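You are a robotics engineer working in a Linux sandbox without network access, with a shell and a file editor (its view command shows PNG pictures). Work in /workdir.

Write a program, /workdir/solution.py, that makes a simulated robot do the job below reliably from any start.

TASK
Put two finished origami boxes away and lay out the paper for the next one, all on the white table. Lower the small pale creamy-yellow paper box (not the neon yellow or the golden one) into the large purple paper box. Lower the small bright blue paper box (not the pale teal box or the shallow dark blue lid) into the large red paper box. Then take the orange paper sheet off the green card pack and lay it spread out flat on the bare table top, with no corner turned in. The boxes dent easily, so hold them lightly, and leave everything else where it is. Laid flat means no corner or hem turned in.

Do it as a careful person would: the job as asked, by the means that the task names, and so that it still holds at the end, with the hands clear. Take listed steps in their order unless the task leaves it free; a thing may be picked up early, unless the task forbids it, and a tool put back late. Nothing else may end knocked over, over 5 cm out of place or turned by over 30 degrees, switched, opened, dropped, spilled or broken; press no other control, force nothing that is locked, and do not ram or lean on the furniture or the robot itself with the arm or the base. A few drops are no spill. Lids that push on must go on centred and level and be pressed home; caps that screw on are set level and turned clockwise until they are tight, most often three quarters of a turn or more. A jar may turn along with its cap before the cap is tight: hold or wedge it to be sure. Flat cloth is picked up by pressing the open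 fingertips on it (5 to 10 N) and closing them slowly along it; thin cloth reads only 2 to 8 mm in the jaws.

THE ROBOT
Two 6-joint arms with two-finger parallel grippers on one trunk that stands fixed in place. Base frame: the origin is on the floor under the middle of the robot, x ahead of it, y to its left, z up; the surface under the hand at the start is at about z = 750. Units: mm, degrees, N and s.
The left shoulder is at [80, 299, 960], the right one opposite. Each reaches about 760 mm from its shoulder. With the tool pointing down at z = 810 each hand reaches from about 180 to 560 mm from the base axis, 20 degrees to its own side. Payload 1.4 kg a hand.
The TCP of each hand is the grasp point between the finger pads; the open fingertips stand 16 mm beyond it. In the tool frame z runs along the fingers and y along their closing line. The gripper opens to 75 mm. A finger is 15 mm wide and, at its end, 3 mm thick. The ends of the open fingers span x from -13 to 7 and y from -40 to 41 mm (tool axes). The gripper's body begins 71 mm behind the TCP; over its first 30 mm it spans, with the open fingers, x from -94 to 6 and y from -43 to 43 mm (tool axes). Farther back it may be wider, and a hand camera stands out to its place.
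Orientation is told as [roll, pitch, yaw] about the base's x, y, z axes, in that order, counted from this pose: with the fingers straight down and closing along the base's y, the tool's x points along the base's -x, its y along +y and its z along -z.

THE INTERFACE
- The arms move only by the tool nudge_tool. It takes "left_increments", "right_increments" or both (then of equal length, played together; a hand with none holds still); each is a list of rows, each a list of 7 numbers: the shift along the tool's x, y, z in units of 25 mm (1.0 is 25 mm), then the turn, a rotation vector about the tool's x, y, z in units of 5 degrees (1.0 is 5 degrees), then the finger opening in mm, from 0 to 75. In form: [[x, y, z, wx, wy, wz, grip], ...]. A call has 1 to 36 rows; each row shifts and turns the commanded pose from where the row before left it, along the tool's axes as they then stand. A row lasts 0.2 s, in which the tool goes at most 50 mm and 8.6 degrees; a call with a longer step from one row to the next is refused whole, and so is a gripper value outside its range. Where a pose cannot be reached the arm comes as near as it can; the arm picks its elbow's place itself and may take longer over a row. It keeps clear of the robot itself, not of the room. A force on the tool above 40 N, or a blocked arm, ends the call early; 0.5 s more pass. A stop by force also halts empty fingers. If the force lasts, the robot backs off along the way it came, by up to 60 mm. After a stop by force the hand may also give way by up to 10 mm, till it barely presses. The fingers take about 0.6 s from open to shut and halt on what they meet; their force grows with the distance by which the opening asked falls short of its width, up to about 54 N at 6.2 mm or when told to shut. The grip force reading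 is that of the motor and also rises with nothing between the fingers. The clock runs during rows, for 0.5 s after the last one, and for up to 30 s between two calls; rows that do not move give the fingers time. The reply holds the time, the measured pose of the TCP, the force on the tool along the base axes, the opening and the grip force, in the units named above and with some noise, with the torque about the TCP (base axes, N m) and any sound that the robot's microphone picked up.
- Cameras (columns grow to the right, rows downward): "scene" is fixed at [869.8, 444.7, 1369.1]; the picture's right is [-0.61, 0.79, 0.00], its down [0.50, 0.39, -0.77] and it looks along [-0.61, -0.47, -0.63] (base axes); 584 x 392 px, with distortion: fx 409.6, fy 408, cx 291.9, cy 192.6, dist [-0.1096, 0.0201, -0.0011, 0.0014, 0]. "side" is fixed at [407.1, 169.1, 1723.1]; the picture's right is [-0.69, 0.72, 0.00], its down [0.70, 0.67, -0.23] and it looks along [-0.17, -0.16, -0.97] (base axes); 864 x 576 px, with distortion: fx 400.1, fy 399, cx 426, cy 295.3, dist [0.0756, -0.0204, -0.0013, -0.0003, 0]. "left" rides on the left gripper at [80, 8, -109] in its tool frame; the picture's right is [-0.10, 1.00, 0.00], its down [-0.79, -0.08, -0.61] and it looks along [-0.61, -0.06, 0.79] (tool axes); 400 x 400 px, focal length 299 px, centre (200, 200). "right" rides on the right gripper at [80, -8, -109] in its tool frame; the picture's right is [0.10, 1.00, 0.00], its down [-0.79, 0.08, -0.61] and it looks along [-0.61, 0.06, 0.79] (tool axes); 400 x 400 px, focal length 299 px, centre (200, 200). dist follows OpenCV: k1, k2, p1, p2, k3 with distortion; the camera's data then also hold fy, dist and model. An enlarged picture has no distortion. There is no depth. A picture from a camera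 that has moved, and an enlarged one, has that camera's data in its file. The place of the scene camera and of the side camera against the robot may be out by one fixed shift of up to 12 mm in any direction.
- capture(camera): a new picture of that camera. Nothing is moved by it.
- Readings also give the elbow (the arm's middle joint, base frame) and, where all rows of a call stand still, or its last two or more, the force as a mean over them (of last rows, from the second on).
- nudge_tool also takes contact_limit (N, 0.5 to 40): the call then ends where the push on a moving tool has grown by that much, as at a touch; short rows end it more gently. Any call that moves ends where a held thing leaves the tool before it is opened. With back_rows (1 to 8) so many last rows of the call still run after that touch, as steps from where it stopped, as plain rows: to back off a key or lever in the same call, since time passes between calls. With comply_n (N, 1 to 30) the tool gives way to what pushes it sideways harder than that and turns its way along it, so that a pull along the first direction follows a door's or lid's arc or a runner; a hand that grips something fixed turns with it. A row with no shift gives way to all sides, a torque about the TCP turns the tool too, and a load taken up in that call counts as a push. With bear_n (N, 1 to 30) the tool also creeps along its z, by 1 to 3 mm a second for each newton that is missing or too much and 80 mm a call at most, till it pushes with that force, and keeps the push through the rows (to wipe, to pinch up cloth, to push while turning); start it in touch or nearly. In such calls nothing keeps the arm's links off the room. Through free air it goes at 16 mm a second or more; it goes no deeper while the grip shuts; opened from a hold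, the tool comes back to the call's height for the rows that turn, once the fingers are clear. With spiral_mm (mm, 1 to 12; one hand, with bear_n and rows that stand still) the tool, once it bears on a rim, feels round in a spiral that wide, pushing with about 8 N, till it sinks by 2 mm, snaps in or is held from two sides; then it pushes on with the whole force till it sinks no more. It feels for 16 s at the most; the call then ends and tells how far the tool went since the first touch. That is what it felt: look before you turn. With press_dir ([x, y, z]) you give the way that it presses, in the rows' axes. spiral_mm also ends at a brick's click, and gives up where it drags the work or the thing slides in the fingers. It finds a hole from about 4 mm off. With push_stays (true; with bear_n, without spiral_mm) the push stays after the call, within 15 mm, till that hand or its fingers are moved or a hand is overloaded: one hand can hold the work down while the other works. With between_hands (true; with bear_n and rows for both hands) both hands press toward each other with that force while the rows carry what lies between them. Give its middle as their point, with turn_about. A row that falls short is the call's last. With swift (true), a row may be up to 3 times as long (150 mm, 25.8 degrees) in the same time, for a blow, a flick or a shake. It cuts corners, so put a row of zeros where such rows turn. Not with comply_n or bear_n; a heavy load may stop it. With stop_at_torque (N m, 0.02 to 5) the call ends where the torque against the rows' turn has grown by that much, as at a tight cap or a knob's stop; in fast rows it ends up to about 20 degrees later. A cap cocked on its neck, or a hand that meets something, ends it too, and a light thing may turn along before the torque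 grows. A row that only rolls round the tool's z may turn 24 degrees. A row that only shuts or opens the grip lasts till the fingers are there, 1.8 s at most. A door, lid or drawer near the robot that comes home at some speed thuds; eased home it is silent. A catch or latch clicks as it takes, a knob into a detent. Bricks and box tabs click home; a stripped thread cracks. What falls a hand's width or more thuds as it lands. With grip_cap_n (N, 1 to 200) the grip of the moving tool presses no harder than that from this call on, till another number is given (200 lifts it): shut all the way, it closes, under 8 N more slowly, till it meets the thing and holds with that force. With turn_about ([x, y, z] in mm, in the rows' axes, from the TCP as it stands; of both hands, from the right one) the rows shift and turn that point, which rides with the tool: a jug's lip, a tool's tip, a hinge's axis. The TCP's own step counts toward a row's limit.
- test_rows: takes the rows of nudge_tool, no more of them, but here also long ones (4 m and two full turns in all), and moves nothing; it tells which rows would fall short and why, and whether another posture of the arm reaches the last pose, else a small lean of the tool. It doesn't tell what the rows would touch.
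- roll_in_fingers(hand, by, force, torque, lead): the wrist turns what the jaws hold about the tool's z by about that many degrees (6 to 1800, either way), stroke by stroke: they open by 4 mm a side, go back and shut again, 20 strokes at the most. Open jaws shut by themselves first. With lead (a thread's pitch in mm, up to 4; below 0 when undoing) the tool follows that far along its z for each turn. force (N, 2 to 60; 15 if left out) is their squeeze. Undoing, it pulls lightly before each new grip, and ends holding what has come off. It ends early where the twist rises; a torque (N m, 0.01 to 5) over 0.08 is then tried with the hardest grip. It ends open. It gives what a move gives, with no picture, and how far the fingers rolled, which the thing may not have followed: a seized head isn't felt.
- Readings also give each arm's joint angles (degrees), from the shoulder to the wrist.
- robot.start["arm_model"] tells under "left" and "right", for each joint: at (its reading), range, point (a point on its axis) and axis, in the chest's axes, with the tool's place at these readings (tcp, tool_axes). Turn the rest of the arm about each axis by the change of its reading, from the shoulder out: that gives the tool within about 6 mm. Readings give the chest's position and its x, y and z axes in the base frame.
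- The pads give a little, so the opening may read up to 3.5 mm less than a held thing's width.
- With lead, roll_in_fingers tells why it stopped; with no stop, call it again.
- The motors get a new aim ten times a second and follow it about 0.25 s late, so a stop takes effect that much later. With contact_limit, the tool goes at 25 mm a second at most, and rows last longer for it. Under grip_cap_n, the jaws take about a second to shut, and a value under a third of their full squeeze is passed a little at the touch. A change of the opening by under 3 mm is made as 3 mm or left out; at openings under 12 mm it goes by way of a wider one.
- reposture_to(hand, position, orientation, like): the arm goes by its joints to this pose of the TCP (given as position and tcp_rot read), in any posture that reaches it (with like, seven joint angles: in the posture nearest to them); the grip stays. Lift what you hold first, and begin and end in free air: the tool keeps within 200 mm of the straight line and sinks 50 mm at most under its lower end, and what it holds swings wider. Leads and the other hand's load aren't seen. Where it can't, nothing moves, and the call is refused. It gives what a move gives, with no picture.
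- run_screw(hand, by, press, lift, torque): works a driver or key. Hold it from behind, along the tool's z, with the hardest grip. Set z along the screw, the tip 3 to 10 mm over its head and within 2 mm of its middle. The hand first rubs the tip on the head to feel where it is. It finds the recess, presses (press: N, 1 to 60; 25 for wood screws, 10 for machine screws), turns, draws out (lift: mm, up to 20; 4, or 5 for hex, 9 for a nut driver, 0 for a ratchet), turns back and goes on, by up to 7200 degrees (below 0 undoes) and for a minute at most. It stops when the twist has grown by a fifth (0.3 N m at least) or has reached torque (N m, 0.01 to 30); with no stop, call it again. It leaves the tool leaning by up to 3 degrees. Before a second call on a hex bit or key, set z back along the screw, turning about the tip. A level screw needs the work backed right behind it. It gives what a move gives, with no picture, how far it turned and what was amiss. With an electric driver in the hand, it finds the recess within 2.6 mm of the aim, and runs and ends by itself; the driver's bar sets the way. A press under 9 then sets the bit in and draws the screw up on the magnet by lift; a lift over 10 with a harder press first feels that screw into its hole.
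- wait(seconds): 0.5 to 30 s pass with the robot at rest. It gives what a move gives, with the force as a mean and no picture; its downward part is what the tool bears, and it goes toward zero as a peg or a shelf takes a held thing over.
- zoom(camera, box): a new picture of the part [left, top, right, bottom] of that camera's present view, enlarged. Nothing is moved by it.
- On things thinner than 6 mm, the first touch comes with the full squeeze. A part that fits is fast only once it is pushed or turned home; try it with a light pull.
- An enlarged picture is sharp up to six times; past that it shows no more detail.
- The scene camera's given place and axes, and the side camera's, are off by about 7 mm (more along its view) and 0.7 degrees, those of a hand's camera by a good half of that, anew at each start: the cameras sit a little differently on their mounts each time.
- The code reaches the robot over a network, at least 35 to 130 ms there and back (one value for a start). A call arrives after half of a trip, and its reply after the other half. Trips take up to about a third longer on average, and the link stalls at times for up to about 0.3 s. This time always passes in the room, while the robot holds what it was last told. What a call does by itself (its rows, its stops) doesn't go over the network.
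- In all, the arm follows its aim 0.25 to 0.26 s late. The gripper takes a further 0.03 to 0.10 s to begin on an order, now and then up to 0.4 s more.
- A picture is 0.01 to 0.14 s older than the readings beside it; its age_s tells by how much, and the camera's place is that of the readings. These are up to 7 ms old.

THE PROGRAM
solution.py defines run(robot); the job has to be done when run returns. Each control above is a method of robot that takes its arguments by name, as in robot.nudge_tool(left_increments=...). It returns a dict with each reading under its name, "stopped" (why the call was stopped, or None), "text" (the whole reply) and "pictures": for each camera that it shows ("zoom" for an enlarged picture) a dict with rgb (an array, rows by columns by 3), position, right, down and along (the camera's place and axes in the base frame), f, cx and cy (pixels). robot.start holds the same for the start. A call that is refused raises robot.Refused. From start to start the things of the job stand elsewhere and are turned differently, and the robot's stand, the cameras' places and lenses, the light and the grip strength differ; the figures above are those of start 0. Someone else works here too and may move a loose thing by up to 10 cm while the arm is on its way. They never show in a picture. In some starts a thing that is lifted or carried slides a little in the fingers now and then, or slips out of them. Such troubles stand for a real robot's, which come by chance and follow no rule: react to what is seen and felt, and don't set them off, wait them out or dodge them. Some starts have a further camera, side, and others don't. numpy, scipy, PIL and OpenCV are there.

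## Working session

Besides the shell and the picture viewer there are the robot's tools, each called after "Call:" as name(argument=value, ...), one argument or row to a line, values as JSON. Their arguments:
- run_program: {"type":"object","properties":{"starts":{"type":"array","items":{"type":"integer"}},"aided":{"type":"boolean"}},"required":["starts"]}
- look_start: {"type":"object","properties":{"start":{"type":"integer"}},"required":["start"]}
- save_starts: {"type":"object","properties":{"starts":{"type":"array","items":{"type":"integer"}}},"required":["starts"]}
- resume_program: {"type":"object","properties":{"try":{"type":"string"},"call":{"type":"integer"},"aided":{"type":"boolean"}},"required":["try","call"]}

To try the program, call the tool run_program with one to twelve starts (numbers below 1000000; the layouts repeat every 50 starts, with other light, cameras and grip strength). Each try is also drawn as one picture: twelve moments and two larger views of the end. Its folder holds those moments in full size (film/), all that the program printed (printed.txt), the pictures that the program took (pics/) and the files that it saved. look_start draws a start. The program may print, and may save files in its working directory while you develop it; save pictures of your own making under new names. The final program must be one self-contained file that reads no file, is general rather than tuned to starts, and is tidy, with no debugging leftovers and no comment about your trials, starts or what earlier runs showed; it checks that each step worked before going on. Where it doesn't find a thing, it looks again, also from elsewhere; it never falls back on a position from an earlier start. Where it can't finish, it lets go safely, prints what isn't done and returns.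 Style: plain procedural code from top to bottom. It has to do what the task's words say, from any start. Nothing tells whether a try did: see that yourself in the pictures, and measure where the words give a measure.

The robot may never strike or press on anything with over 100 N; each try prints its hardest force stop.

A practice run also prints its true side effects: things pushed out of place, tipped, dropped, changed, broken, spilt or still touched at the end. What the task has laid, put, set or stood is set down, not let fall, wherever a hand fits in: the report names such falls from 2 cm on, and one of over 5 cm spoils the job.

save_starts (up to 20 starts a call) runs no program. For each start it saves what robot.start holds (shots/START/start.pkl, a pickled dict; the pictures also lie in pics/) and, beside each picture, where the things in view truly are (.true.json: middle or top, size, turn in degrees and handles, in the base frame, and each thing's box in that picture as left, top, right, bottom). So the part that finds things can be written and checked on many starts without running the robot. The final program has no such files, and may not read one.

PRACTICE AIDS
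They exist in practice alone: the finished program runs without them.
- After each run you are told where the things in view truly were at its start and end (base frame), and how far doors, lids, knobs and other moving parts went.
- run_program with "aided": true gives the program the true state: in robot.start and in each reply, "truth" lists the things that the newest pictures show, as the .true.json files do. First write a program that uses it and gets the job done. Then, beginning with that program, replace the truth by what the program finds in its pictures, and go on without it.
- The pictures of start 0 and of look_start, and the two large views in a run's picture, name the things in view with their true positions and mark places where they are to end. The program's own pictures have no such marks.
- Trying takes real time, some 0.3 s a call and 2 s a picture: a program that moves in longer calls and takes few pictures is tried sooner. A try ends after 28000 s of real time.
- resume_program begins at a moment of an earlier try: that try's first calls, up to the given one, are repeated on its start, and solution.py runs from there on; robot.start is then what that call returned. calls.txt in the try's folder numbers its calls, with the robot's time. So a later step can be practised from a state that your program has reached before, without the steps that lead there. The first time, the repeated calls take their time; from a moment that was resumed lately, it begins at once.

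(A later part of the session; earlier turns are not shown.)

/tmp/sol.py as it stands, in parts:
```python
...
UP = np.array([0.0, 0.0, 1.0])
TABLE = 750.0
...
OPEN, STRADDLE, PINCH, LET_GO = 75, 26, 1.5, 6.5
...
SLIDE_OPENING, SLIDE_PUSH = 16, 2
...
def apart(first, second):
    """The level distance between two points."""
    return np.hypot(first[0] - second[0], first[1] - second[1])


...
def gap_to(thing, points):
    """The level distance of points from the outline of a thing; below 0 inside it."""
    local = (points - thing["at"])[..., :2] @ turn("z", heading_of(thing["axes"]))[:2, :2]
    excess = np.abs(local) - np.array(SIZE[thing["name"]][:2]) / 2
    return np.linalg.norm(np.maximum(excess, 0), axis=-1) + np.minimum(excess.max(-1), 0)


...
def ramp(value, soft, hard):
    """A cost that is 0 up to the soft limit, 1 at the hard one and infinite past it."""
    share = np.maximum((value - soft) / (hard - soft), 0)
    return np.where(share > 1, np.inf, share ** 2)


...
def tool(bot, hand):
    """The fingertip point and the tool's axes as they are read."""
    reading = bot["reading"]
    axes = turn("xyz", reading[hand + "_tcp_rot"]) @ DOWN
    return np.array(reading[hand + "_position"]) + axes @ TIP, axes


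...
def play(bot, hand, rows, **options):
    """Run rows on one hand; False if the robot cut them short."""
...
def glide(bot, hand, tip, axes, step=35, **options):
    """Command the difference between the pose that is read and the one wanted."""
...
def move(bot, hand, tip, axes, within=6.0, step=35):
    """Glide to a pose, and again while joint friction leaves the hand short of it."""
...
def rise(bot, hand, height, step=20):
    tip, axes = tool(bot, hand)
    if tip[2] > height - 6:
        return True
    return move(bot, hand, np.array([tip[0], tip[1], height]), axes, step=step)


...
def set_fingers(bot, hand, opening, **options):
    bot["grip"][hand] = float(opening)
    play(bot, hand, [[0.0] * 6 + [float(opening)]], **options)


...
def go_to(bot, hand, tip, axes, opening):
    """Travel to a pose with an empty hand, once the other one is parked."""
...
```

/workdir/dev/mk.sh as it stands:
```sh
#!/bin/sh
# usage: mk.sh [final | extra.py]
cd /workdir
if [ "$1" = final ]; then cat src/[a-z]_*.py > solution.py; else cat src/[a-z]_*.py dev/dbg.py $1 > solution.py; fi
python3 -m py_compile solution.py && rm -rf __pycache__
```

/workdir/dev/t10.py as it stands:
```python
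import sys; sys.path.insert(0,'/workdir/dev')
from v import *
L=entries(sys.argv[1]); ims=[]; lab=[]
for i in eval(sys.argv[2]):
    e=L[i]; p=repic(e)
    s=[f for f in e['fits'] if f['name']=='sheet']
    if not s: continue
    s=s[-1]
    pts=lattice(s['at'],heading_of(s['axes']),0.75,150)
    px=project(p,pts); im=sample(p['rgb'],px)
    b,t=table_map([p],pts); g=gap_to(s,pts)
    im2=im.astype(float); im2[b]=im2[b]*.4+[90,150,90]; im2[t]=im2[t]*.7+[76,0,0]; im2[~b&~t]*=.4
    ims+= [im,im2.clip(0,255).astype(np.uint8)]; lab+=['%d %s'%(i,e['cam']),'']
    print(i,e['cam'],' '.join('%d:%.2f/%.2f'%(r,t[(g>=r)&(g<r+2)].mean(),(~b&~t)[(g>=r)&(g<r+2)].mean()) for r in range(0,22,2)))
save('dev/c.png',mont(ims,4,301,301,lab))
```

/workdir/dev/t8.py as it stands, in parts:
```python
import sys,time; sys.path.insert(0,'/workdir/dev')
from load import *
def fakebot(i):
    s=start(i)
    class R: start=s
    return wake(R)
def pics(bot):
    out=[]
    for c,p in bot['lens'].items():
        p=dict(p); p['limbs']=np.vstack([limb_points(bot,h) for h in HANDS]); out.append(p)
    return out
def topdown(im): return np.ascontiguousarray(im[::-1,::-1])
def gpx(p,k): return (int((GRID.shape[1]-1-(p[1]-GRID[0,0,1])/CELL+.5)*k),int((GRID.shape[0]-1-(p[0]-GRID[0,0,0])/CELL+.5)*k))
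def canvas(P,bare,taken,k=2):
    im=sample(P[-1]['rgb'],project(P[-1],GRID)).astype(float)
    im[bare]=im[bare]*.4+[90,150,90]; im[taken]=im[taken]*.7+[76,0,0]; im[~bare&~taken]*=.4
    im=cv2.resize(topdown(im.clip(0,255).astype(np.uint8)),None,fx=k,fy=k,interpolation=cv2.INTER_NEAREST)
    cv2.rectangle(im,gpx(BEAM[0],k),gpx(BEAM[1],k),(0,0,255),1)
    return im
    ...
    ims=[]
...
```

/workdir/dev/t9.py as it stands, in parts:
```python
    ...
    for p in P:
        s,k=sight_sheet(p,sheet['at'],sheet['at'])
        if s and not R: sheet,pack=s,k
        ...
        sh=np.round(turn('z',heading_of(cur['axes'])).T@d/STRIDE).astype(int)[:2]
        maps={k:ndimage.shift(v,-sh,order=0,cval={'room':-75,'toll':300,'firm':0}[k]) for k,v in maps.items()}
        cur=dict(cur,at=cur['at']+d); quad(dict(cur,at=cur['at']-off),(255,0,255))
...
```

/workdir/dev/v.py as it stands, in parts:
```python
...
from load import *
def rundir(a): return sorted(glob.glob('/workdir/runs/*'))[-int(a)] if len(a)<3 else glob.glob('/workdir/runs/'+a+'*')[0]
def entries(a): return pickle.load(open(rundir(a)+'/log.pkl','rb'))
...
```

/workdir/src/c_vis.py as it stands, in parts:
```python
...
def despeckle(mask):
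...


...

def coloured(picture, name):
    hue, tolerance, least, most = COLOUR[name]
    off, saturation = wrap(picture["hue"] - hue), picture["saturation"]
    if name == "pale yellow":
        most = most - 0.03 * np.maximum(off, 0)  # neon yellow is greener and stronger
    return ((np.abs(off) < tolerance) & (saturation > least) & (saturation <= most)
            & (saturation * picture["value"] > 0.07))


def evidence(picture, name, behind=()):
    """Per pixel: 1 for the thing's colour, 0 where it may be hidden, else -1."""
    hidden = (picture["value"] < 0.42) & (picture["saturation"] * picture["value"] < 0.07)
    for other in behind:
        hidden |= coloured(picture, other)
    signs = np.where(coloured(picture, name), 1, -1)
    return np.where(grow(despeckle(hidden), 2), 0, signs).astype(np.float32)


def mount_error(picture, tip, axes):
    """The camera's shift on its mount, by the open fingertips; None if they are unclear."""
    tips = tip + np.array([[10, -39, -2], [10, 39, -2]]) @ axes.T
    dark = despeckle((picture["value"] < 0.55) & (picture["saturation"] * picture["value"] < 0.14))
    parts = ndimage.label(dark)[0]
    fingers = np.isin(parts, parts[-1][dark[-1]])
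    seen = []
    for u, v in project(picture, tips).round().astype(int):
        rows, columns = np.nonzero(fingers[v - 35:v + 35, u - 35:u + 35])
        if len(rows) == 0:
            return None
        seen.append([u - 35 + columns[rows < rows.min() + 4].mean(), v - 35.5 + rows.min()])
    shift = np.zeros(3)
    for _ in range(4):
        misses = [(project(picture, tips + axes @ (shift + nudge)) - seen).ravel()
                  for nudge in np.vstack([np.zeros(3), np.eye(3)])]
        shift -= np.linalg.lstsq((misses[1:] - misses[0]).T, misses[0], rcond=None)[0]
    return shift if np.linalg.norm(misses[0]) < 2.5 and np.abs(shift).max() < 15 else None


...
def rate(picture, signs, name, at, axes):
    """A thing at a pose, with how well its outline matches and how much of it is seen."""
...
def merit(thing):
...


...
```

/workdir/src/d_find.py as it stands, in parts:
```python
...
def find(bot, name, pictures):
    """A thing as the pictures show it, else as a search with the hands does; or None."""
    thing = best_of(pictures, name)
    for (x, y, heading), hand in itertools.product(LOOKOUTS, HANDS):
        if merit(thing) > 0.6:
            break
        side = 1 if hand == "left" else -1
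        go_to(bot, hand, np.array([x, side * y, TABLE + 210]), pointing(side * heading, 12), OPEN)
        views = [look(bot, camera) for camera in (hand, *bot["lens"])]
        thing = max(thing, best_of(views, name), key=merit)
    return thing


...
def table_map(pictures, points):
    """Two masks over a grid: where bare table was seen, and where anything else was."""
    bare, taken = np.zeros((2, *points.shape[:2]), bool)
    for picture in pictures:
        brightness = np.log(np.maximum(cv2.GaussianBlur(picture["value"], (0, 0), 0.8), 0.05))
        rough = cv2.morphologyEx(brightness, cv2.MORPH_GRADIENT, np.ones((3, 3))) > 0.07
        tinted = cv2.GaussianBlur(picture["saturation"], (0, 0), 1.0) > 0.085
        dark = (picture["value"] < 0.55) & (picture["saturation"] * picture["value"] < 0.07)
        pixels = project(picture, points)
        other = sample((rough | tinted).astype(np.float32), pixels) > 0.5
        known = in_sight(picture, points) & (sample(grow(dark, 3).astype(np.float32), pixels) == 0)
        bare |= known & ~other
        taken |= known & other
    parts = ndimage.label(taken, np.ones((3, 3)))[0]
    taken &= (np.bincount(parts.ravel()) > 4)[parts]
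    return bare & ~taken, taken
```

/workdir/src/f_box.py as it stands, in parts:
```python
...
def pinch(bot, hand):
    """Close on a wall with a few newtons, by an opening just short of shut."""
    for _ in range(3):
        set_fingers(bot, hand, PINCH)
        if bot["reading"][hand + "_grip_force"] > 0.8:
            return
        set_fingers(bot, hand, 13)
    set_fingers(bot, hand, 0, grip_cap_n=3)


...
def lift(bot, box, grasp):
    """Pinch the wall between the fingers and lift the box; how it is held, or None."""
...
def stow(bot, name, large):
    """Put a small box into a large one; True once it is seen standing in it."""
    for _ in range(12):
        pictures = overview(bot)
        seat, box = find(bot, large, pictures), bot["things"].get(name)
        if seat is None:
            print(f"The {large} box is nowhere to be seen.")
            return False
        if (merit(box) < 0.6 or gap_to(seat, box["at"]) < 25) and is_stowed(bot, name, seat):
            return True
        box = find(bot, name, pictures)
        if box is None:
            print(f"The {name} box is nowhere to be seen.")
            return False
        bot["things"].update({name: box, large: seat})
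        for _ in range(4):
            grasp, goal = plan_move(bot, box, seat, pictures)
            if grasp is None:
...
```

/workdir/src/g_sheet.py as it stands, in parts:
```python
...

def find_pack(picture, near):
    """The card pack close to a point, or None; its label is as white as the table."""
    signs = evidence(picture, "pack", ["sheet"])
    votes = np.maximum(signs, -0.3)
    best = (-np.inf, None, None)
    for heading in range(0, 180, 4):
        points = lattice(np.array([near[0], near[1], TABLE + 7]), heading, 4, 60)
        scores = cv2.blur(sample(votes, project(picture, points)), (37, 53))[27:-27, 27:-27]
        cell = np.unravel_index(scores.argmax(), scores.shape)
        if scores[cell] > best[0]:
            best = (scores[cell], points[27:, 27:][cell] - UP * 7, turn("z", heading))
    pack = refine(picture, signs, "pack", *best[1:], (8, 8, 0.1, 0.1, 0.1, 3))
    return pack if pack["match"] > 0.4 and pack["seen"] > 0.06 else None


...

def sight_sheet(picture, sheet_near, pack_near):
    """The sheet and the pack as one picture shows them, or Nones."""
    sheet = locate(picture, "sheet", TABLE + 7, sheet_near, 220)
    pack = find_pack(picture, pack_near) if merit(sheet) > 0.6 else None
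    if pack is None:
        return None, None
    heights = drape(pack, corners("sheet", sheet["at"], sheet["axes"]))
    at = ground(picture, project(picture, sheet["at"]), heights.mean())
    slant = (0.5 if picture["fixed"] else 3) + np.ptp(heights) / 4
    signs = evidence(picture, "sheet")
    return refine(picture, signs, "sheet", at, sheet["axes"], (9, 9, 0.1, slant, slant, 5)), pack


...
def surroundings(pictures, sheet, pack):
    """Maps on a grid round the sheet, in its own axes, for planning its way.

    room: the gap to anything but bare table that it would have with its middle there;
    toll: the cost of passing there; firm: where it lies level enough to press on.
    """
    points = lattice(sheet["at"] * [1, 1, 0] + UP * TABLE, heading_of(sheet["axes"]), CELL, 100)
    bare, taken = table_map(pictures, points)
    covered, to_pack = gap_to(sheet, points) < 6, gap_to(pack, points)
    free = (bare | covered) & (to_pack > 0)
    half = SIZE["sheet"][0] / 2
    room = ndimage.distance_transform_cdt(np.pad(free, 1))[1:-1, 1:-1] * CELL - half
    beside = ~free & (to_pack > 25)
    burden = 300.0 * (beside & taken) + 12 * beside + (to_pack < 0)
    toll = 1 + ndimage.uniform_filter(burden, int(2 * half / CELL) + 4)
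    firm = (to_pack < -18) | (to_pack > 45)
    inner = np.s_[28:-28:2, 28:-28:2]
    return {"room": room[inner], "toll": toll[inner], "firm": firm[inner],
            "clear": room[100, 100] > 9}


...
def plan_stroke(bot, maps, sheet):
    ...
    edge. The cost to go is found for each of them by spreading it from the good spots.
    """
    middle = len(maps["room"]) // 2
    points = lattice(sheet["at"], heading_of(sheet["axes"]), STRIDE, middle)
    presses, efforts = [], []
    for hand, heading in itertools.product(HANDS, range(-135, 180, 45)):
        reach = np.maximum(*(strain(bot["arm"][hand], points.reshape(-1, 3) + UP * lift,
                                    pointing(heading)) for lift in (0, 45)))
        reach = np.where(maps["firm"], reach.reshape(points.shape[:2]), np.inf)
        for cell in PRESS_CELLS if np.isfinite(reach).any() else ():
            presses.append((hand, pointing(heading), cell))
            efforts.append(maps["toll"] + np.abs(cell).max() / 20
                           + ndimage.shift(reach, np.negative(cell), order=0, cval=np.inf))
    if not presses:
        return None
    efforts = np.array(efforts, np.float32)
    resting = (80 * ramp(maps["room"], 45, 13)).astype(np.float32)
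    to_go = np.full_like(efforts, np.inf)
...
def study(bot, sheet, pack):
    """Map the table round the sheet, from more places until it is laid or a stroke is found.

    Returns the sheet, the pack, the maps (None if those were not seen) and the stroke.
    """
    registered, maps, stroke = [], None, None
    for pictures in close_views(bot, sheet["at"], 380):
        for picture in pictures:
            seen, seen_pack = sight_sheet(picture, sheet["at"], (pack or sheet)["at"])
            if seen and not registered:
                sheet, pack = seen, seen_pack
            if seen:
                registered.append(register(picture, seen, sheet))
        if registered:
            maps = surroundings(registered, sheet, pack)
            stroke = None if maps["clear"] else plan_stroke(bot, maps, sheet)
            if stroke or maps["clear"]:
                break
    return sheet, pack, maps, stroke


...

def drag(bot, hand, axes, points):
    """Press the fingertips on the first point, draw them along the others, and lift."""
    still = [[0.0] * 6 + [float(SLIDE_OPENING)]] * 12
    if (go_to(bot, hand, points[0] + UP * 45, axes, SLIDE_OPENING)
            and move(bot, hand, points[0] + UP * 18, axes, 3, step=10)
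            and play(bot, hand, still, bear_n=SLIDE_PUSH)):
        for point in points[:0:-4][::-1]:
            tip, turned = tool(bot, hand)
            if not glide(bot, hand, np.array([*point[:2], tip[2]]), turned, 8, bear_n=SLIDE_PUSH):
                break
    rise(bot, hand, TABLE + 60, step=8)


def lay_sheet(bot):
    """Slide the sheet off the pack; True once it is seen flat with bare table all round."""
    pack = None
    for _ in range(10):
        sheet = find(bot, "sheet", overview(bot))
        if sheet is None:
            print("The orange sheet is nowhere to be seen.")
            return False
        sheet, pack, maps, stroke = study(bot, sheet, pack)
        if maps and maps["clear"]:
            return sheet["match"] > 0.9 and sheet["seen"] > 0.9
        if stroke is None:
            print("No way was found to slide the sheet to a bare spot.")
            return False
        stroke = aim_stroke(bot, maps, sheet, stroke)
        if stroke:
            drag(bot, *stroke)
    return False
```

View /workdir/dev/c.png

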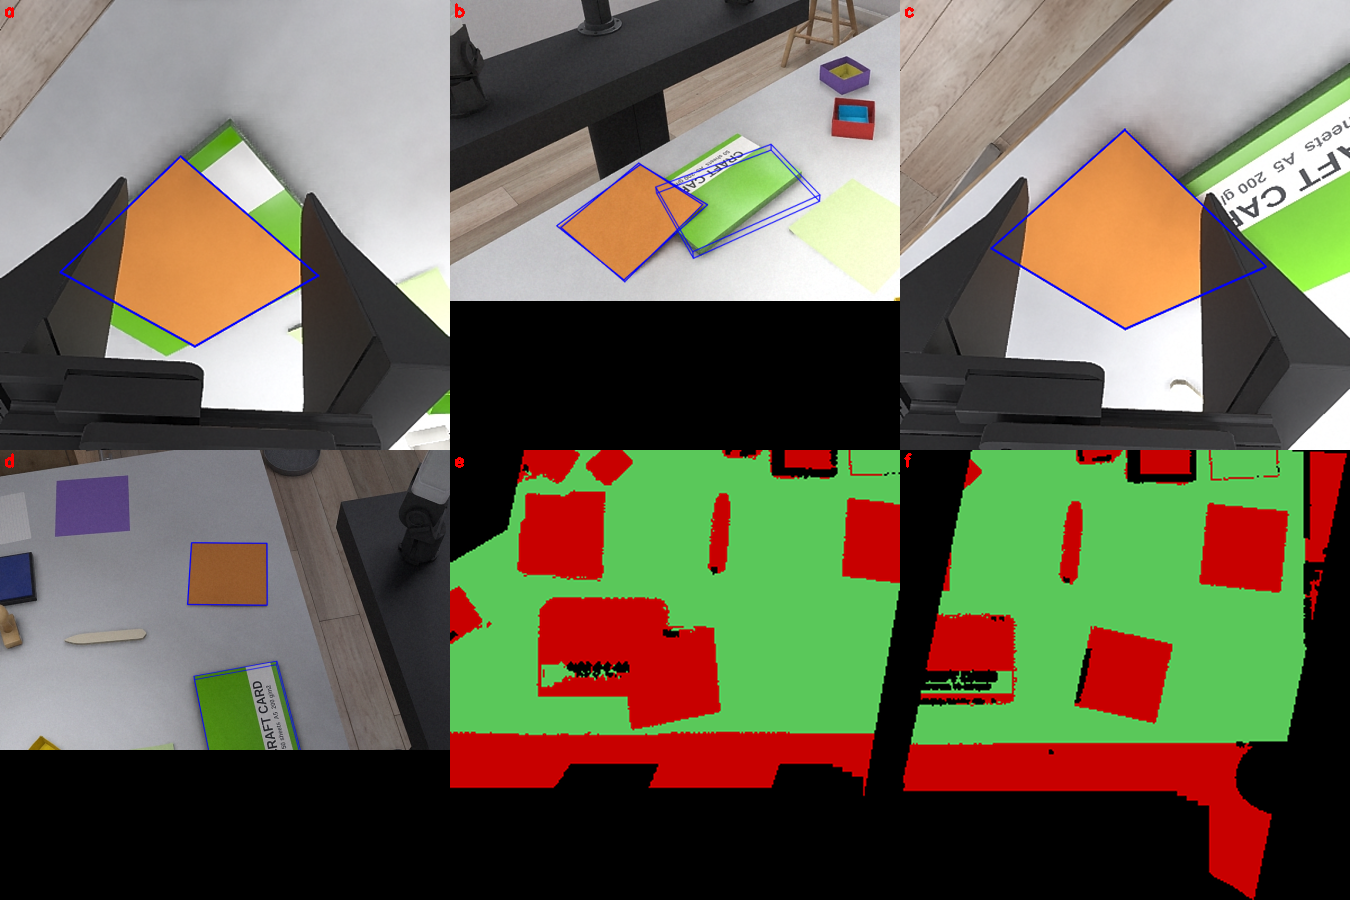

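```bash
cd /workdir && sed -i "s#glob.glob('/workdir/runs/'+a+'\*')\[0\]#sorted(glob.glob('/workdir/runs/'+a+'*'))[0]#" dev/v.py && python3 dev/t10.py 016_start1 '[44,45,49,50,55]' 2>&1 | tail -8
```

```text
44 side 0:0.46/0.17 2:0.07/0.17 4:0.07/0.16 6:0.02/0.04 8:0.00/0.00 10:0.00/0.00 12:0.00/0.00 14:0.00/0.00 16:0.00/0.00 18:0.00/0.00 20:0.00/0.00
45 right 0:0.71/0.22 2:0.31/0.24 4:0.12/0.27 6:0.01/0.30 8:0.00/0.32 10:0.00/0.34 12:0.00/0.34 14:0.00/0.36 16:0.00/0.37 18:0.00/0.38 20:0.00/0.39
49 side 0:0.48/0.14 2:0.09/0.14 4:0.10/0.12 6:0.04/0.01 8:0.00/0.00 10:0.00/0.00 12:0.00/0.00 14:0.00/0.00 16:0.00/0.00 18:0.00/0.00 20:0.00/0.00
50 right 0:0.74/0.21 2:0.36/0.22 4:0.15/0.26 6:0.04/0.28 8:0.02/0.31 10:0.00/0.35 12:0.00/0.36 14:0.00/0.37 16:0.00/0.38 18:0.00/0.39 20:0.00/0.39
55 right 0:0.72/0.23 2:0.34/0.26 4:0.17/0.27 6:0.06/0.29 8:0.04/0.32 10:0.02/0.36 12:0.00/0.38 14:0.00/0.39 16:0.00/0.41 18:0.00/0.40 20:0.00/0.41
```

View /workdir/dev/c.png

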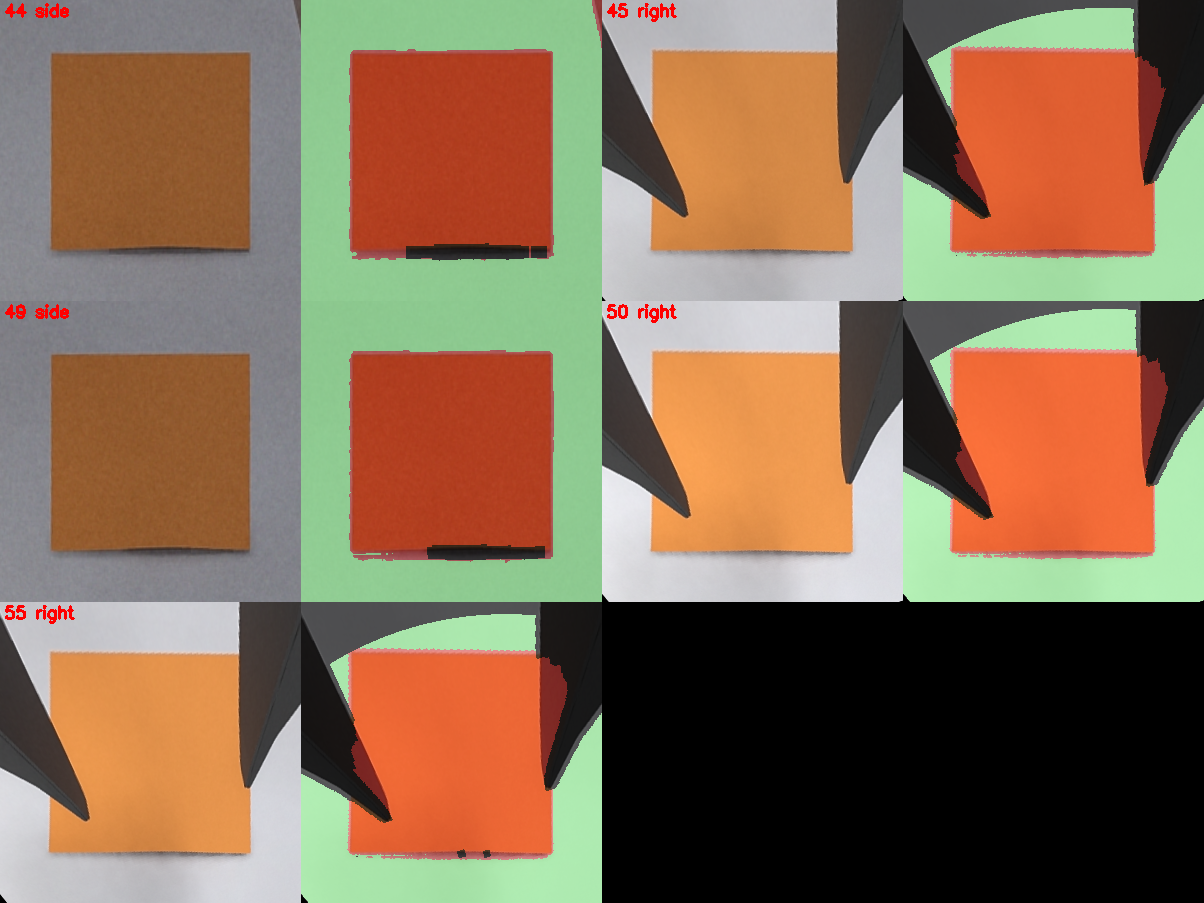

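```bash
cd /workdir && python3 - <<'EOF'
import re
def sub(f,a,b):
    s=open(f).read(); assert s.count(a)==1,(f,a,s.count(a)); open(f,'w').write(s.replace(a,b))
sub('src/f_box.py','''    for _ in range(3):
        set_fingers(bot, hand, PINCH)
        if bot["reading"][hand + "_grip_force"] > 0.8:
            return
        set_fingers(bot, hand, 13)
    set_fingers(bot, hand, 0, grip_cap_n=3)
''','''    for _ in range(12):
        set_fingers(bot, hand, PINCH)
        if bot["reading"][hand + "_grip_force"] > 2:
            return
        set_fingers(bot, hand, LET_GO)
    set_fingers(bot, hand, 0, grip_cap_n=4)
    set_fingers(bot, hand, PINCH)
''')
sub('src/d_find.py','if merit(thing) > 0.6:','if merit(thing) > 0.48:')
sub('src/d_find.py','''        dark = (picture["value"] < 0.55) & (picture["saturation"] * picture["value"] < 0.07)
''','''        dark = dull(picture, 0.55, 0.07 if picture["fixed"] else 0.16)
''')
sub('src/d_find.py','''    parts = ndimage.label(taken, np.ones((3, 3)))[0]
    taken &= (np.bincount(parts.ravel()) > 4)[parts]
    return''','''    taken = without_crumbs(taken)
    return''')
sub('src/c_vis.py','''def coloured(picture, name):''','''def without_crumbs(mask):
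    parts = ndimage.label(mask, np.ones((3, 3)))[0]
    return mask & (np.bincount(parts.ravel()) > 4)[parts]


def dull(picture, value, chroma):
    """Where a picture is dark and grey, as the robot's own parts are."""
    return (picture["value"] < value) & (picture["saturation"] * picture["value"] < chroma)


def coloured(picture, name):''')
sub('src/c_vis.py','''(picture["value"] < 0.42) & (picture["saturation"] * picture["value"] < 0.07)
    for other''','''dull(picture, 0.42, 0.07)
    for other''')
sub('src/c_vis.py','''despeckle((picture["value"] < 0.55) & (picture["saturation"] * picture["value"] < 0.14))''','''despeckle(dull(picture, 0.55, 0.14))''')
g='src/g_sheet.py'
sub(g,'''def find_pack(picture, near):
    """The card pack close to a point, or None; its label is as white as the table."""
''','''def find_pack(picture, near, known):
    """The card pack close to a point, or None; its label is as white as the table.

    A pose that is known already is kept, unless the picture speaks against it.
    """
''')
sub(g,'''    return pack if pack["match"] > 0.4 and pack["seen"] > 0.06 else None
''','''    kept = rate(picture, signs, "pack", known["at"], known["axes"])["match"] if known else 0
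    return pack if pack["match"] > max(0.4, 1.4 * kept) and pack["seen"] > 0.06 else known
''')
sub(g,'''def sight_sheet(picture, sheet_near, pack_near):''','''def sight_sheet(picture, near, pack):''')
sub(g,'''sheet_near, 220)
    pack = find_pack(picture, pack_near) if merit(sheet) > 0.6 else None
''','''near, 220)
    pack = find_pack(picture, (pack or sheet)["at"], pack) if merit(sheet) > 0.6 else None
''')
sub(g,'''sight_sheet(picture, sheet["at"], (pack or sheet)["at"])''','''sight_sheet(picture, sheet["at"], pack)''')
sub(g,'''toll: the cost of passing there; firm: where it lies level enough to press on.''','''toll: the cost of passing there; footing: that of pressing there, near the pack's edge.''')
sub(g,'''    covered, to_pack = gap_to(sheet, points) < 6, gap_to(pack, points)
    free = (bare | covered) & (to_pack > 0)
''','''    covered, to_pack = gap_to(sheet, points) < 9.5, gap_to(pack, points)
    free = ~without_crumbs(~bare & ~covered) & (to_pack > 0)
''')
sub(g,'''    firm = (to_pack < -18) | (to_pack > 45)
''','''    footing = np.where(to_pack < -18, 0, 4 * ramp(to_pack, 100, 45))
''')
sub(g,'''"firm": firm[inner],
            "clear": room[100, 100] > 9}''','''"footing": footing[inner],
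            "clear": room[100, 100] > 12}''')
sub(g,'''        reach = np.where(maps["firm"], reach.reshape(points.shape[:2]), np.inf)
''','''        reach = reach.reshape(points.shape[:2]) + maps["footing"]
''')
s=open(g).read()
a=s.index('def drag('); b=s.index('def lay_sheet')
s=s[:a]+'''def touch_down(bot, hand, point, axes):
    """Let the fingertips sink on a point until they bear on it."""
    if not (go_to(bot, hand, point + UP * 45, axes, SLIDE_OPENING)
            and move(bot, hand, point + UP * 17, axes, 3, step=10)):
        return False
    for _ in range(5):
        height = tool(bot, hand)[0][2]
        if not play(bot, hand, [[0.0] * 6 + [float(SLIDE_OPENING)]] * 10, bear_n=SLIDE_PUSH):
            return False
        if tool(bot, hand)[0][2] > height - 1.5:
            return True
    return False


def drag(bot, hand, axes, points):
    """Press the fingertips on the first point, draw them along the others, and lift."""
    if touch_down(bot, hand, points[0], axes):
        for point in points[:0:-5][::-1] + 2 * points[-1:]:
            tip, turned = tool(bot, hand)
            if apart(tip, point) > 3 and not glide(bot, hand, np.array([*point[:2], tip[2]]),
                                                   turned, 12, bear_n=SLIDE_PUSH):
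                break
    rise(bot, hand, TABLE + 60, step=8)


'''+s[b:]
open(g,'w').write(s)
sub('dev/t9.py',"sight_sheet(p,sheet['at'],sheet['at'])","sight_sheet(p,sheet['at'],pack if R else None)")
sub('dev/t9.py',"'firm':0","'footing':np.inf")
EOF
python3 dev/t9.py scene,side '[0,1,3,5,7,9,11,13,15,19,25,46]' | sed -e 's/sheet.*| //' | cut -c1-200
```

```text
0 r -45 16 1.5s; Traceback (most recent call last):
  File "/workdir/dev/t9.py", line 29, in <module>
    maps={k:ndimage.shift(v,-sh,order=0,cval={'room':-75,'toll':300,'footing':np.inf}[k]) for k,v in maps.items()}
                                             ~~~~~~~~~~~~~~~~~~~~~~~~~~~~~~~~~~~~~~~~^^^
KeyError: 'clear'
```

View /workdir/dev/c.png

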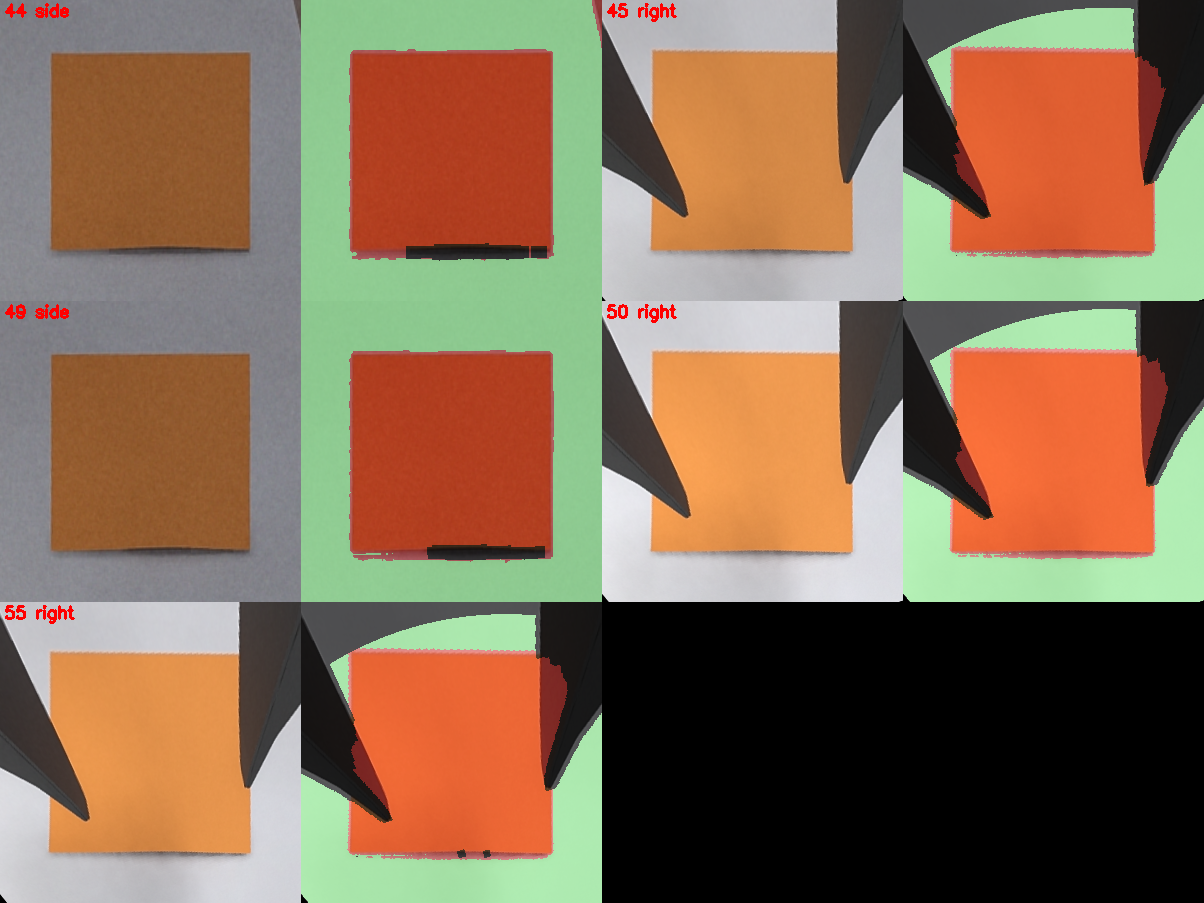

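```bash
cd /workdir && sed -i "s/for k,v in maps.items()}/for k,v in maps.items() if k!='clear'}/" dev/t9.py && python3 dev/t9.py scene,side '[0,1,3,5,7,9,11,13,15,19,25,46]' | sed -e 's/sheet.*| //' | cut -c1-200
```

```text
0 r -45 16 1.8s; r -45 13 1.6s; room 42.0
1 r -45 15 1.7s; r -45 14 1.7s; room 42.0
3 r -90 5 1.6s; r -90 5 1.6s; r -90 14 1.6s; room 19.5
5 r -90 14 1.3s; r 90 16 1.1s; room 24.0
7 NO PLAN
9 NO PLAN
11 r -90 4 1.4s; r -90 5 1.5s; r 0 20 1.5s; room 19.5
13 r -90 9 1.5s; r -90 16 1.5s; room 15.0
15 NO PLAN
19 r -90 6 1.5s; r -90 9 1.5s; r -45 16 1.4s; room 33.0
25 r -90 10 1.6s; r -90 19 1.6s; room 15.0
46 r 90 4 1.7s; r 90 3 1.8s; r 90 5 1.6s; r -90 19 1.5s; room 15.0
```

View /workdir/dev/c.png

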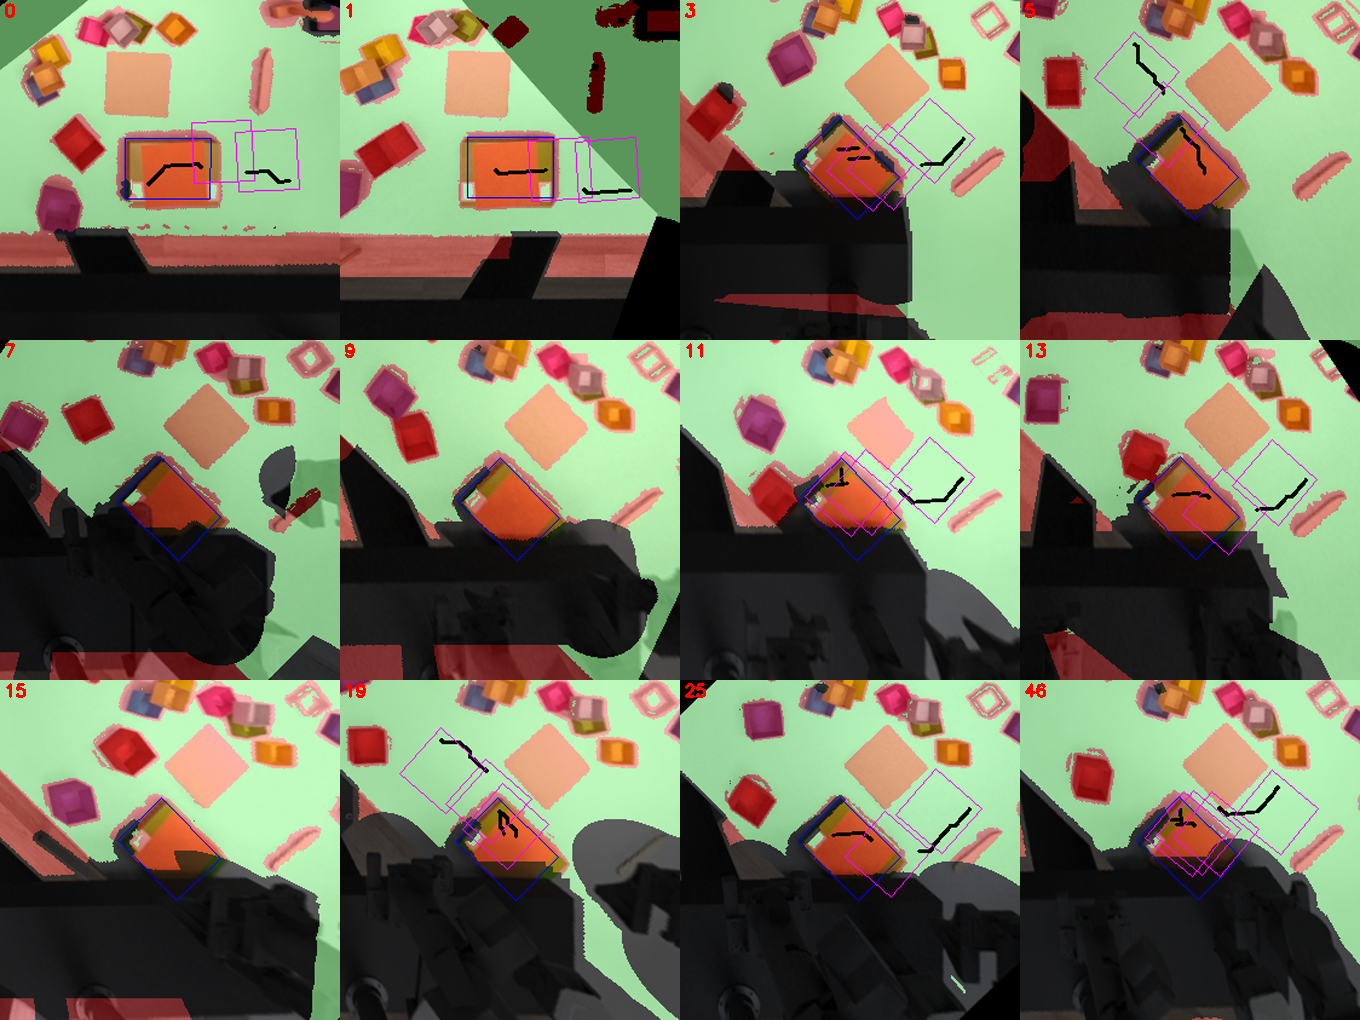

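```bash
cd /workdir && sh dev/mk.sh && cat > dev/s.sh <<'EOF'
#!/bin/sh
# usage: s.sh prefix  -> short summary of each run
for d in /workdir/runs/$1*; do echo "## $(basename $d)"; cat $d/printed.txt | cut -c1-150 | head -8; grep -E "===|PLAN|STROKE|MAP|LOWER|STOWED|LIFT|APPROACH|HEARD" $d/dbg.txt | sed -e 's/array//g' -e 's/  */ /g' -e 's/\[\([0-9]*\)|\([0-9]*\)\.[0-9]\]/\1|\2/' | cut -c1-110 | head -${2:-40} | tr '\n' ';'; echo; done
EOF
chmod +x dev/s.sh
```

```text
(no output)
```

Call:
run_program(
  starts=[102,107,109,119],
  aided=true,
)

```text
start 102: the program ran to its end; ended at 224 s after 160 calls; force stops 0; side effects: none; picture: runs/022_start102/film.png
truly, at the start (base frame, mm): pale yellow paper box middle [602.0, 231.0, 788.0], turned -65.0 degrees; purple large paper box middle [384.0, 279.0, 768.0], turned 119.0 degrees; blue paper box middle [566.0, 233.0, 763.0], turned -64.0 degrees; red large paper box middle [283.0, 149.0, 768.0], turned 63.0 degrees; orange paper sheet middle [360.0, -80.0, 763.0], its own corners [[280.0, -10.0, 763.0], [290.0, -160.0, 763.0], [440.0, -150.0, 763.0], [430.0, 0.0, 763.0]], 100% lying open; white craft table top [490.0, 0.0, 750.0], turned -90.0 degrees; sealed card pack middle [360.0, -80.0, 756.0], turned -90.0 degrees; coat button middle [505.0, 420.0, 752.0], turned -24.0 degrees; coat button middle [530.0, 360.0, 752.0], turned -61.0 degrees; coat button middle [490.0, 500.0, 752.0], turned -19.0 degrees; coat button middle [570.0, 410.0, 752.0], turned -77.0 degrees; coat button middle [540.0, 470.0, 752.0], turned -40.0 degrees; pale green paper sheet middle [570.0, 0.0, 751.0], its own corners [[498.0, 78.0, 752.0], [492.0, -72.0, 754.0], [641.0, -78.0, 750.0], [648.0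, 72.0, 750.0]], 100% lying open; coat button middle [610.0, 360.0, 752.0], turned -3.0 degrees; coat button middle [600.0, 465.0, 752.0], turned -56.0 degrees; eraser middle [530.0, 560.0, 756.0], turned -70.0 degrees
truly, at the end (base frame, mm): pale yellow paper box middle [385.0, 280.0, 764.0], turned -60.0 degrees; purple large paper box middle [384.0, 278.0, 768.0], turned 120.0 degrees; blue paper box middle [283.0, 151.0, 764.0], turned -110.0 degrees; red large paper box middle [279.0, 153.0, 768.0], turned 66.0 degrees; orange paper sheet middle [358.0, -328.0, 750.0], its own corners [[276.0, -260.0, 750.0], [290.0, -410.0, 750.0], [439.0, -396.0, 750.0], [425.0, -246.0, 750.0]], 100% lying open; white craft table top [490.0, 0.0, 750.0], turned -90.0 degrees; coat button middle [490.0, 500.0, 752.0], turned -19.0 degrees; coat button middle [505.0, 420.0, 752.0], turned -24.0 degrees; coat button middle [530.0, 360.0, 752.0], turned -61.0 degrees; coat button middle [540.0, 470.0, 752.0], turned -40.0 degrees; eraser middle [530.0, 560.0, 756.0], turned -70.0 degrees; coat button middle [570.0, 410.0, 752.0], turned -77.0 degrees
Not done: the orange sheet does not lie flat on the bare table.

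start 107: the program ran to its end; ended at 278 s after 160 calls; force stops 0; side effects: none; picture: runs/022_start107/film.png
truly, at the start (base frame, mm): pale yellow paper box middle [589.0, -262.0, 788.0], turned -110.0 degrees; purple large paper box middle [413.0, 59.0, 768.0], turned -118.0 degrees; blue paper box middle [565.0, -235.0, 763.0], turned -109.0 degrees; red large paper box middle [429.0, -103.0, 768.0], turned -64.0 degrees; orange paper sheet middle [198.0, -311.0, 763.0], its own corners [[191.0, -205.0, 763.0], [92.0, -319.0, 763.0], [205.0, -417.0, 763.0], [304.0, -304.0, 763.0]], 100% lying open; white craft table top [346.0, -346.0, 750.0], turned -135.0 degrees; sealed card pack middle [198.0, -311.0, 756.0], turned -135.0 degrees; pale green paper sheet middle [403.0, -403.0, 751.0], its own corners [[407.0, -297.0, 752.0], [297.0, -398.0, 754.0], [398.0, -509.0, 750.0], [509.0, -407.0, 750.0]], 100% lying open; pale teal paper box middle [546.0, -459.0, 788.0], turned -93.0 degrees; green paper box middle [514.0, -489.0, 763.0], turned -166.0 degrees; golden yellow paper box middle [440.0, -557.0, 763.0], turned -180.0 degrees; hot pink paper box middle [571.0, -416.0, 763.0], turned -152.0 degrees; neon yellow paper box middle [606.0, -307.0, 763.0], turned -107.0 degrees; bone folder middle [194.0, -626.0, 753.0], turned -51.0 degrees; coat button middle [629.0, -120.0, 752.0], turned -106.0 degrees; coat button middle [654.0, -60.0, 752.0], turned -69.0 degrees
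truly, at the end (base frame, mm): pale yellow paper box middle [410.0, 60.0, 764.0], turned -27.0 degrees; purple large paper box middle [414.0, 59.0, 768.0], turned -118.0 degrees; blue paper box middle [426.0, -102.0, 764.0], turned -155.0 degrees; red large paper box middle [427.0, -100.0, 768.0], turned -65.0 degrees; orange paper sheet middle [239.0, -508.0, 750.0], its own corners [[223.0, -403.0, 750.0], [134.0, -524.0, 750.0], [255.0, -613.0, 750.0], [344.0, -492.0, 750.0]], 100% lying open; white craft table top [346.0, -346.0, 750.0], turned -135.0 degrees; sealed card pack middle [198.0, -311.0, 756.0], turned -135.0 degrees; pale green paper sheet middle [403.0, -403.0, 751.0], its own corners [[407.0, -297.0, 752.0], [297.0, -398.0, 754.0], [398.0, -509.0, 750.0], [509.0, -407.0, 750.0]], 100% lying open; bone folder middle [194.0, -626.0, 753.0], turned -51.0 degrees; golden yellow paper box middle [440.0, -557.0, 763.0], turned -180.0 degrees; green paper box middle [514.0, -489.0, 763.0], turned -166.0 degrees; pale teal paper box middle [546.0, -459.0, 788.0], turned -93.0 degrees; hot pink paper box middle [571.0, -416.0, 763.0], turned -152.0 degrees; rubber stamp middle [283.0, -778.0, 789.0], turned -125.0 degrees
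truly, parts that move: ink pad lid turns from 0 (shut) to 180 (open) degrees: 180 at the start, 180 to 180 on the way, 180 at the end
No way was found to slide the sheet to a bare spot.
Not done: the orange sheet does not lie flat on the bare table.

start 109: the program ran to its end; ended at 152 s after 104 calls; force stops 0; side effects: none; picture: runs/022_start109/film.png
truly, at the start (base frame, mm): pale yellow paper box middle [589.0, -191.0, 788.0], turned -110.0 degrees; purple large paper box middle [500.0, 60.0, 768.0], turned -38.0 degrees; blue paper box middle [565.0, -165.0, 763.0], turned -109.0 degrees; red large paper box middle [398.0, 4.0, 768.0], turned -167.0 degrees; orange paper sheet middle [198.0, -240.0, 763.0], its own corners [[191.0, -135.0, 763.0], [92.0, -248.0, 763.0], [205.0, -346.0, 763.0], [304.0, -233.0, 763.0]], 100% lying open; white craft table top [347.0, -276.0, 750.0], turned -135.0 degrees; sealed card pack middle [198.0, -240.0, 756.0], turned -135.0 degrees; pale green paper sheet middle [403.0, -332.0, 751.0], its own corners [[407.0, -226.0, 752.0], [297.0, -328.0, 754.0], [398.0, -438.0, 750.0], [509.0, -336.0, 750.0]], 100% lying open; pale teal paper box middle [546.0, -388.0, 788.0], turned -93.0 degrees; green paper box middle [514.0, -418.0, 763.0], turned -166.0 degrees; hot pink paper box middle [571.0, -346.0, 763.0], turned -152.0 degrees; golden yellow paper box middle [440.0, -486.0, 763.0], turned -180.0 degrees; neon yellow paper box middle [606.0, -236.0, 763.0], turned -107.0 degrees; bone folder middle [195.0, -555.0, 753.0], turned -51.0 degrees; coat button middle [629.0, -49.0, 752.0], turned -106.0 degrees; coat button middle [654.0, 11.0, 752.0], turned -69.0 degrees
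truly, at the end (base frame, mm): pale yellow paper box middle [503.0, 61.0, 764.0], turned -38.0 degrees; purple large paper box middle [501.0, 59.0, 768.0], turned -37.0 degrees; blue paper box middle [399.0, 1.0, 764.0], turned -77.0 degrees; red large paper box middle [397.0, -1.0, 768.0], turned -164.0 degrees; orange paper sheet middle [198.0, -240.0, 763.0], its own corners [[191.0, -135.0, 763.0], [92.0, -248.0, 763.0], [205.0, -346.0, 763.0], [304.0, -233.0, 763.0]], 100% lying open; white craft table top [347.0, -276.0, 750.0], turned -135.0 degrees; bone folder middle [195.0, -555.0, 753.0], turned -51.0 degrees; pale green paper sheet middle [403.0, -332.0, 751.0], its own corners [[407.0, -226.0, 752.0], [297.0, -328.0, 754.0], [398.0, -438.0, 750.0], [509.0, -336.0, 750.0]], 100% lying open; golden yellow paper box middle [440.0, -486.0, 763.0], turned -180.0 degrees; sealed card pack middle [198.0, -240.0, 756.0], turned -135.0 degrees; rubber stamp middle [283.0, -707.0, 789.0], turned -125.0 degrees; green paper box middle [514.0, -418.0, 763.0], turned -166.0 degrees; pale teal paper box middle [546.0, -388.0, 788.0], turned -93.0 degrees; glue stick cap middle [382.0, -778.0, 830.0], turned -135.0 degrees; hot pink paper box middle [571.0, -346.0, 763.0], turned -152.0 degrees
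No way was found to slide the sheet to a bare spot.
Not done: the orange sheet does not lie flat on the bare table.

start 119: the program ran to its end; ended at 386 s after 227 calls; force stops 0; side effects: none; picture: runs/022_start119/film.png
truly, at the start (base frame, mm): pale yellow paper box middle [589.0, -332.0, 788.0], turned -110.0 degrees; purple large paper box middle [626.0, 15.0, 768.0], turned 21.0 degrees; blue paper box middle [565.0, -306.0, 763.0], turned -109.0 degrees; red large paper box middle [452.0, -32.0, 768.0], turned -177.0 degrees; orange paper sheet middle [198.0, -382.0, 763.0], its own corners [[191.0, -276.0, 763.0], [92.0, -389.0, 763.0], [205.0, -488.0, 763.0], [304.0, -374.0, 763.0]], 100% lying open; white craft table top [347.0, -417.0, 750.0], turned -135.0 degrees; sealed card pack middle [198.0, -382.0, 756.0], turned -135.0 degrees; pale green paper sheet middle [403.0, -473.0, 751.0], its own corners [[407.0, -367.0, 752.0], [297.0, -469.0, 754.0], [398.0, -579.0, 750.0], [509.0, -478.0, 750.0]], 100% lying open; neon yellow paper box middle [606.0, -377.0, 763.0], turned -107.0 degrees; pale teal paper box middle [546.0, -529.0, 788.0], turned -93.0 degrees; hot pink paper box middle [571.0, -487.0, 763.0], turned -152.0 degrees; green paper box middle [514.0, -559.0, 763.0], turned -166.0 degrees; golden yellow paper box middle [441.0, -627.0, 763.0], turned -180.0 degrees; coat button middle [629.0, -191.0, 752.0], turned -106.0 degrees
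truly, at the end (base frame, mm): pale yellow paper box middle [623.0, 14.0, 764.0], turned -67.0 degrees; purple large paper box middle [616.0, 16.0, 768.0], turned 26.0 degrees; blue paper box middle [447.0, -41.0, 764.0], turned -88.0 degrees; red large paper box middle [444.0, -35.0, 768.0], turned -178.0 degrees; orange paper sheet middle [331.0, -168.0, 750.0], its own corners [[323.0, -62.0, 750.0], [226.0, -177.0, 750.0], [340.0, -274.0, 750.0], [437.0, -159.0, 750.0]], 100% lying open; white craft table top [347.0, -417.0, 750.0], turned -135.0 degrees; sealed card pack middle [198.0, -382.0, 756.0], turned -135.0 degrees; pale green paper sheet middle [403.0, -473.0, 751.0], its own corners [[407.0, -367.0, 752.0], [297.0, -469.0, 754.0], [398.0, -579.0, 750.0], [509.0, -478.0, 750.0]], 100% lying open; bone folder middle [195.0, -696.0, 753.0], turned -51.0 degrees; golden yellow paper box middle [441.0, -627.0, 763.0], turned -180.0 degrees; pale teal paper box middle [546.0, -529.0, 788.0], turned -93.0 degrees; green paper box middle [514.0, -559.0, 763.0], turned -166.0 degrees; hot pink paper box middle [571.0, -487.0, 763.0], turned -152.0 degrees
```

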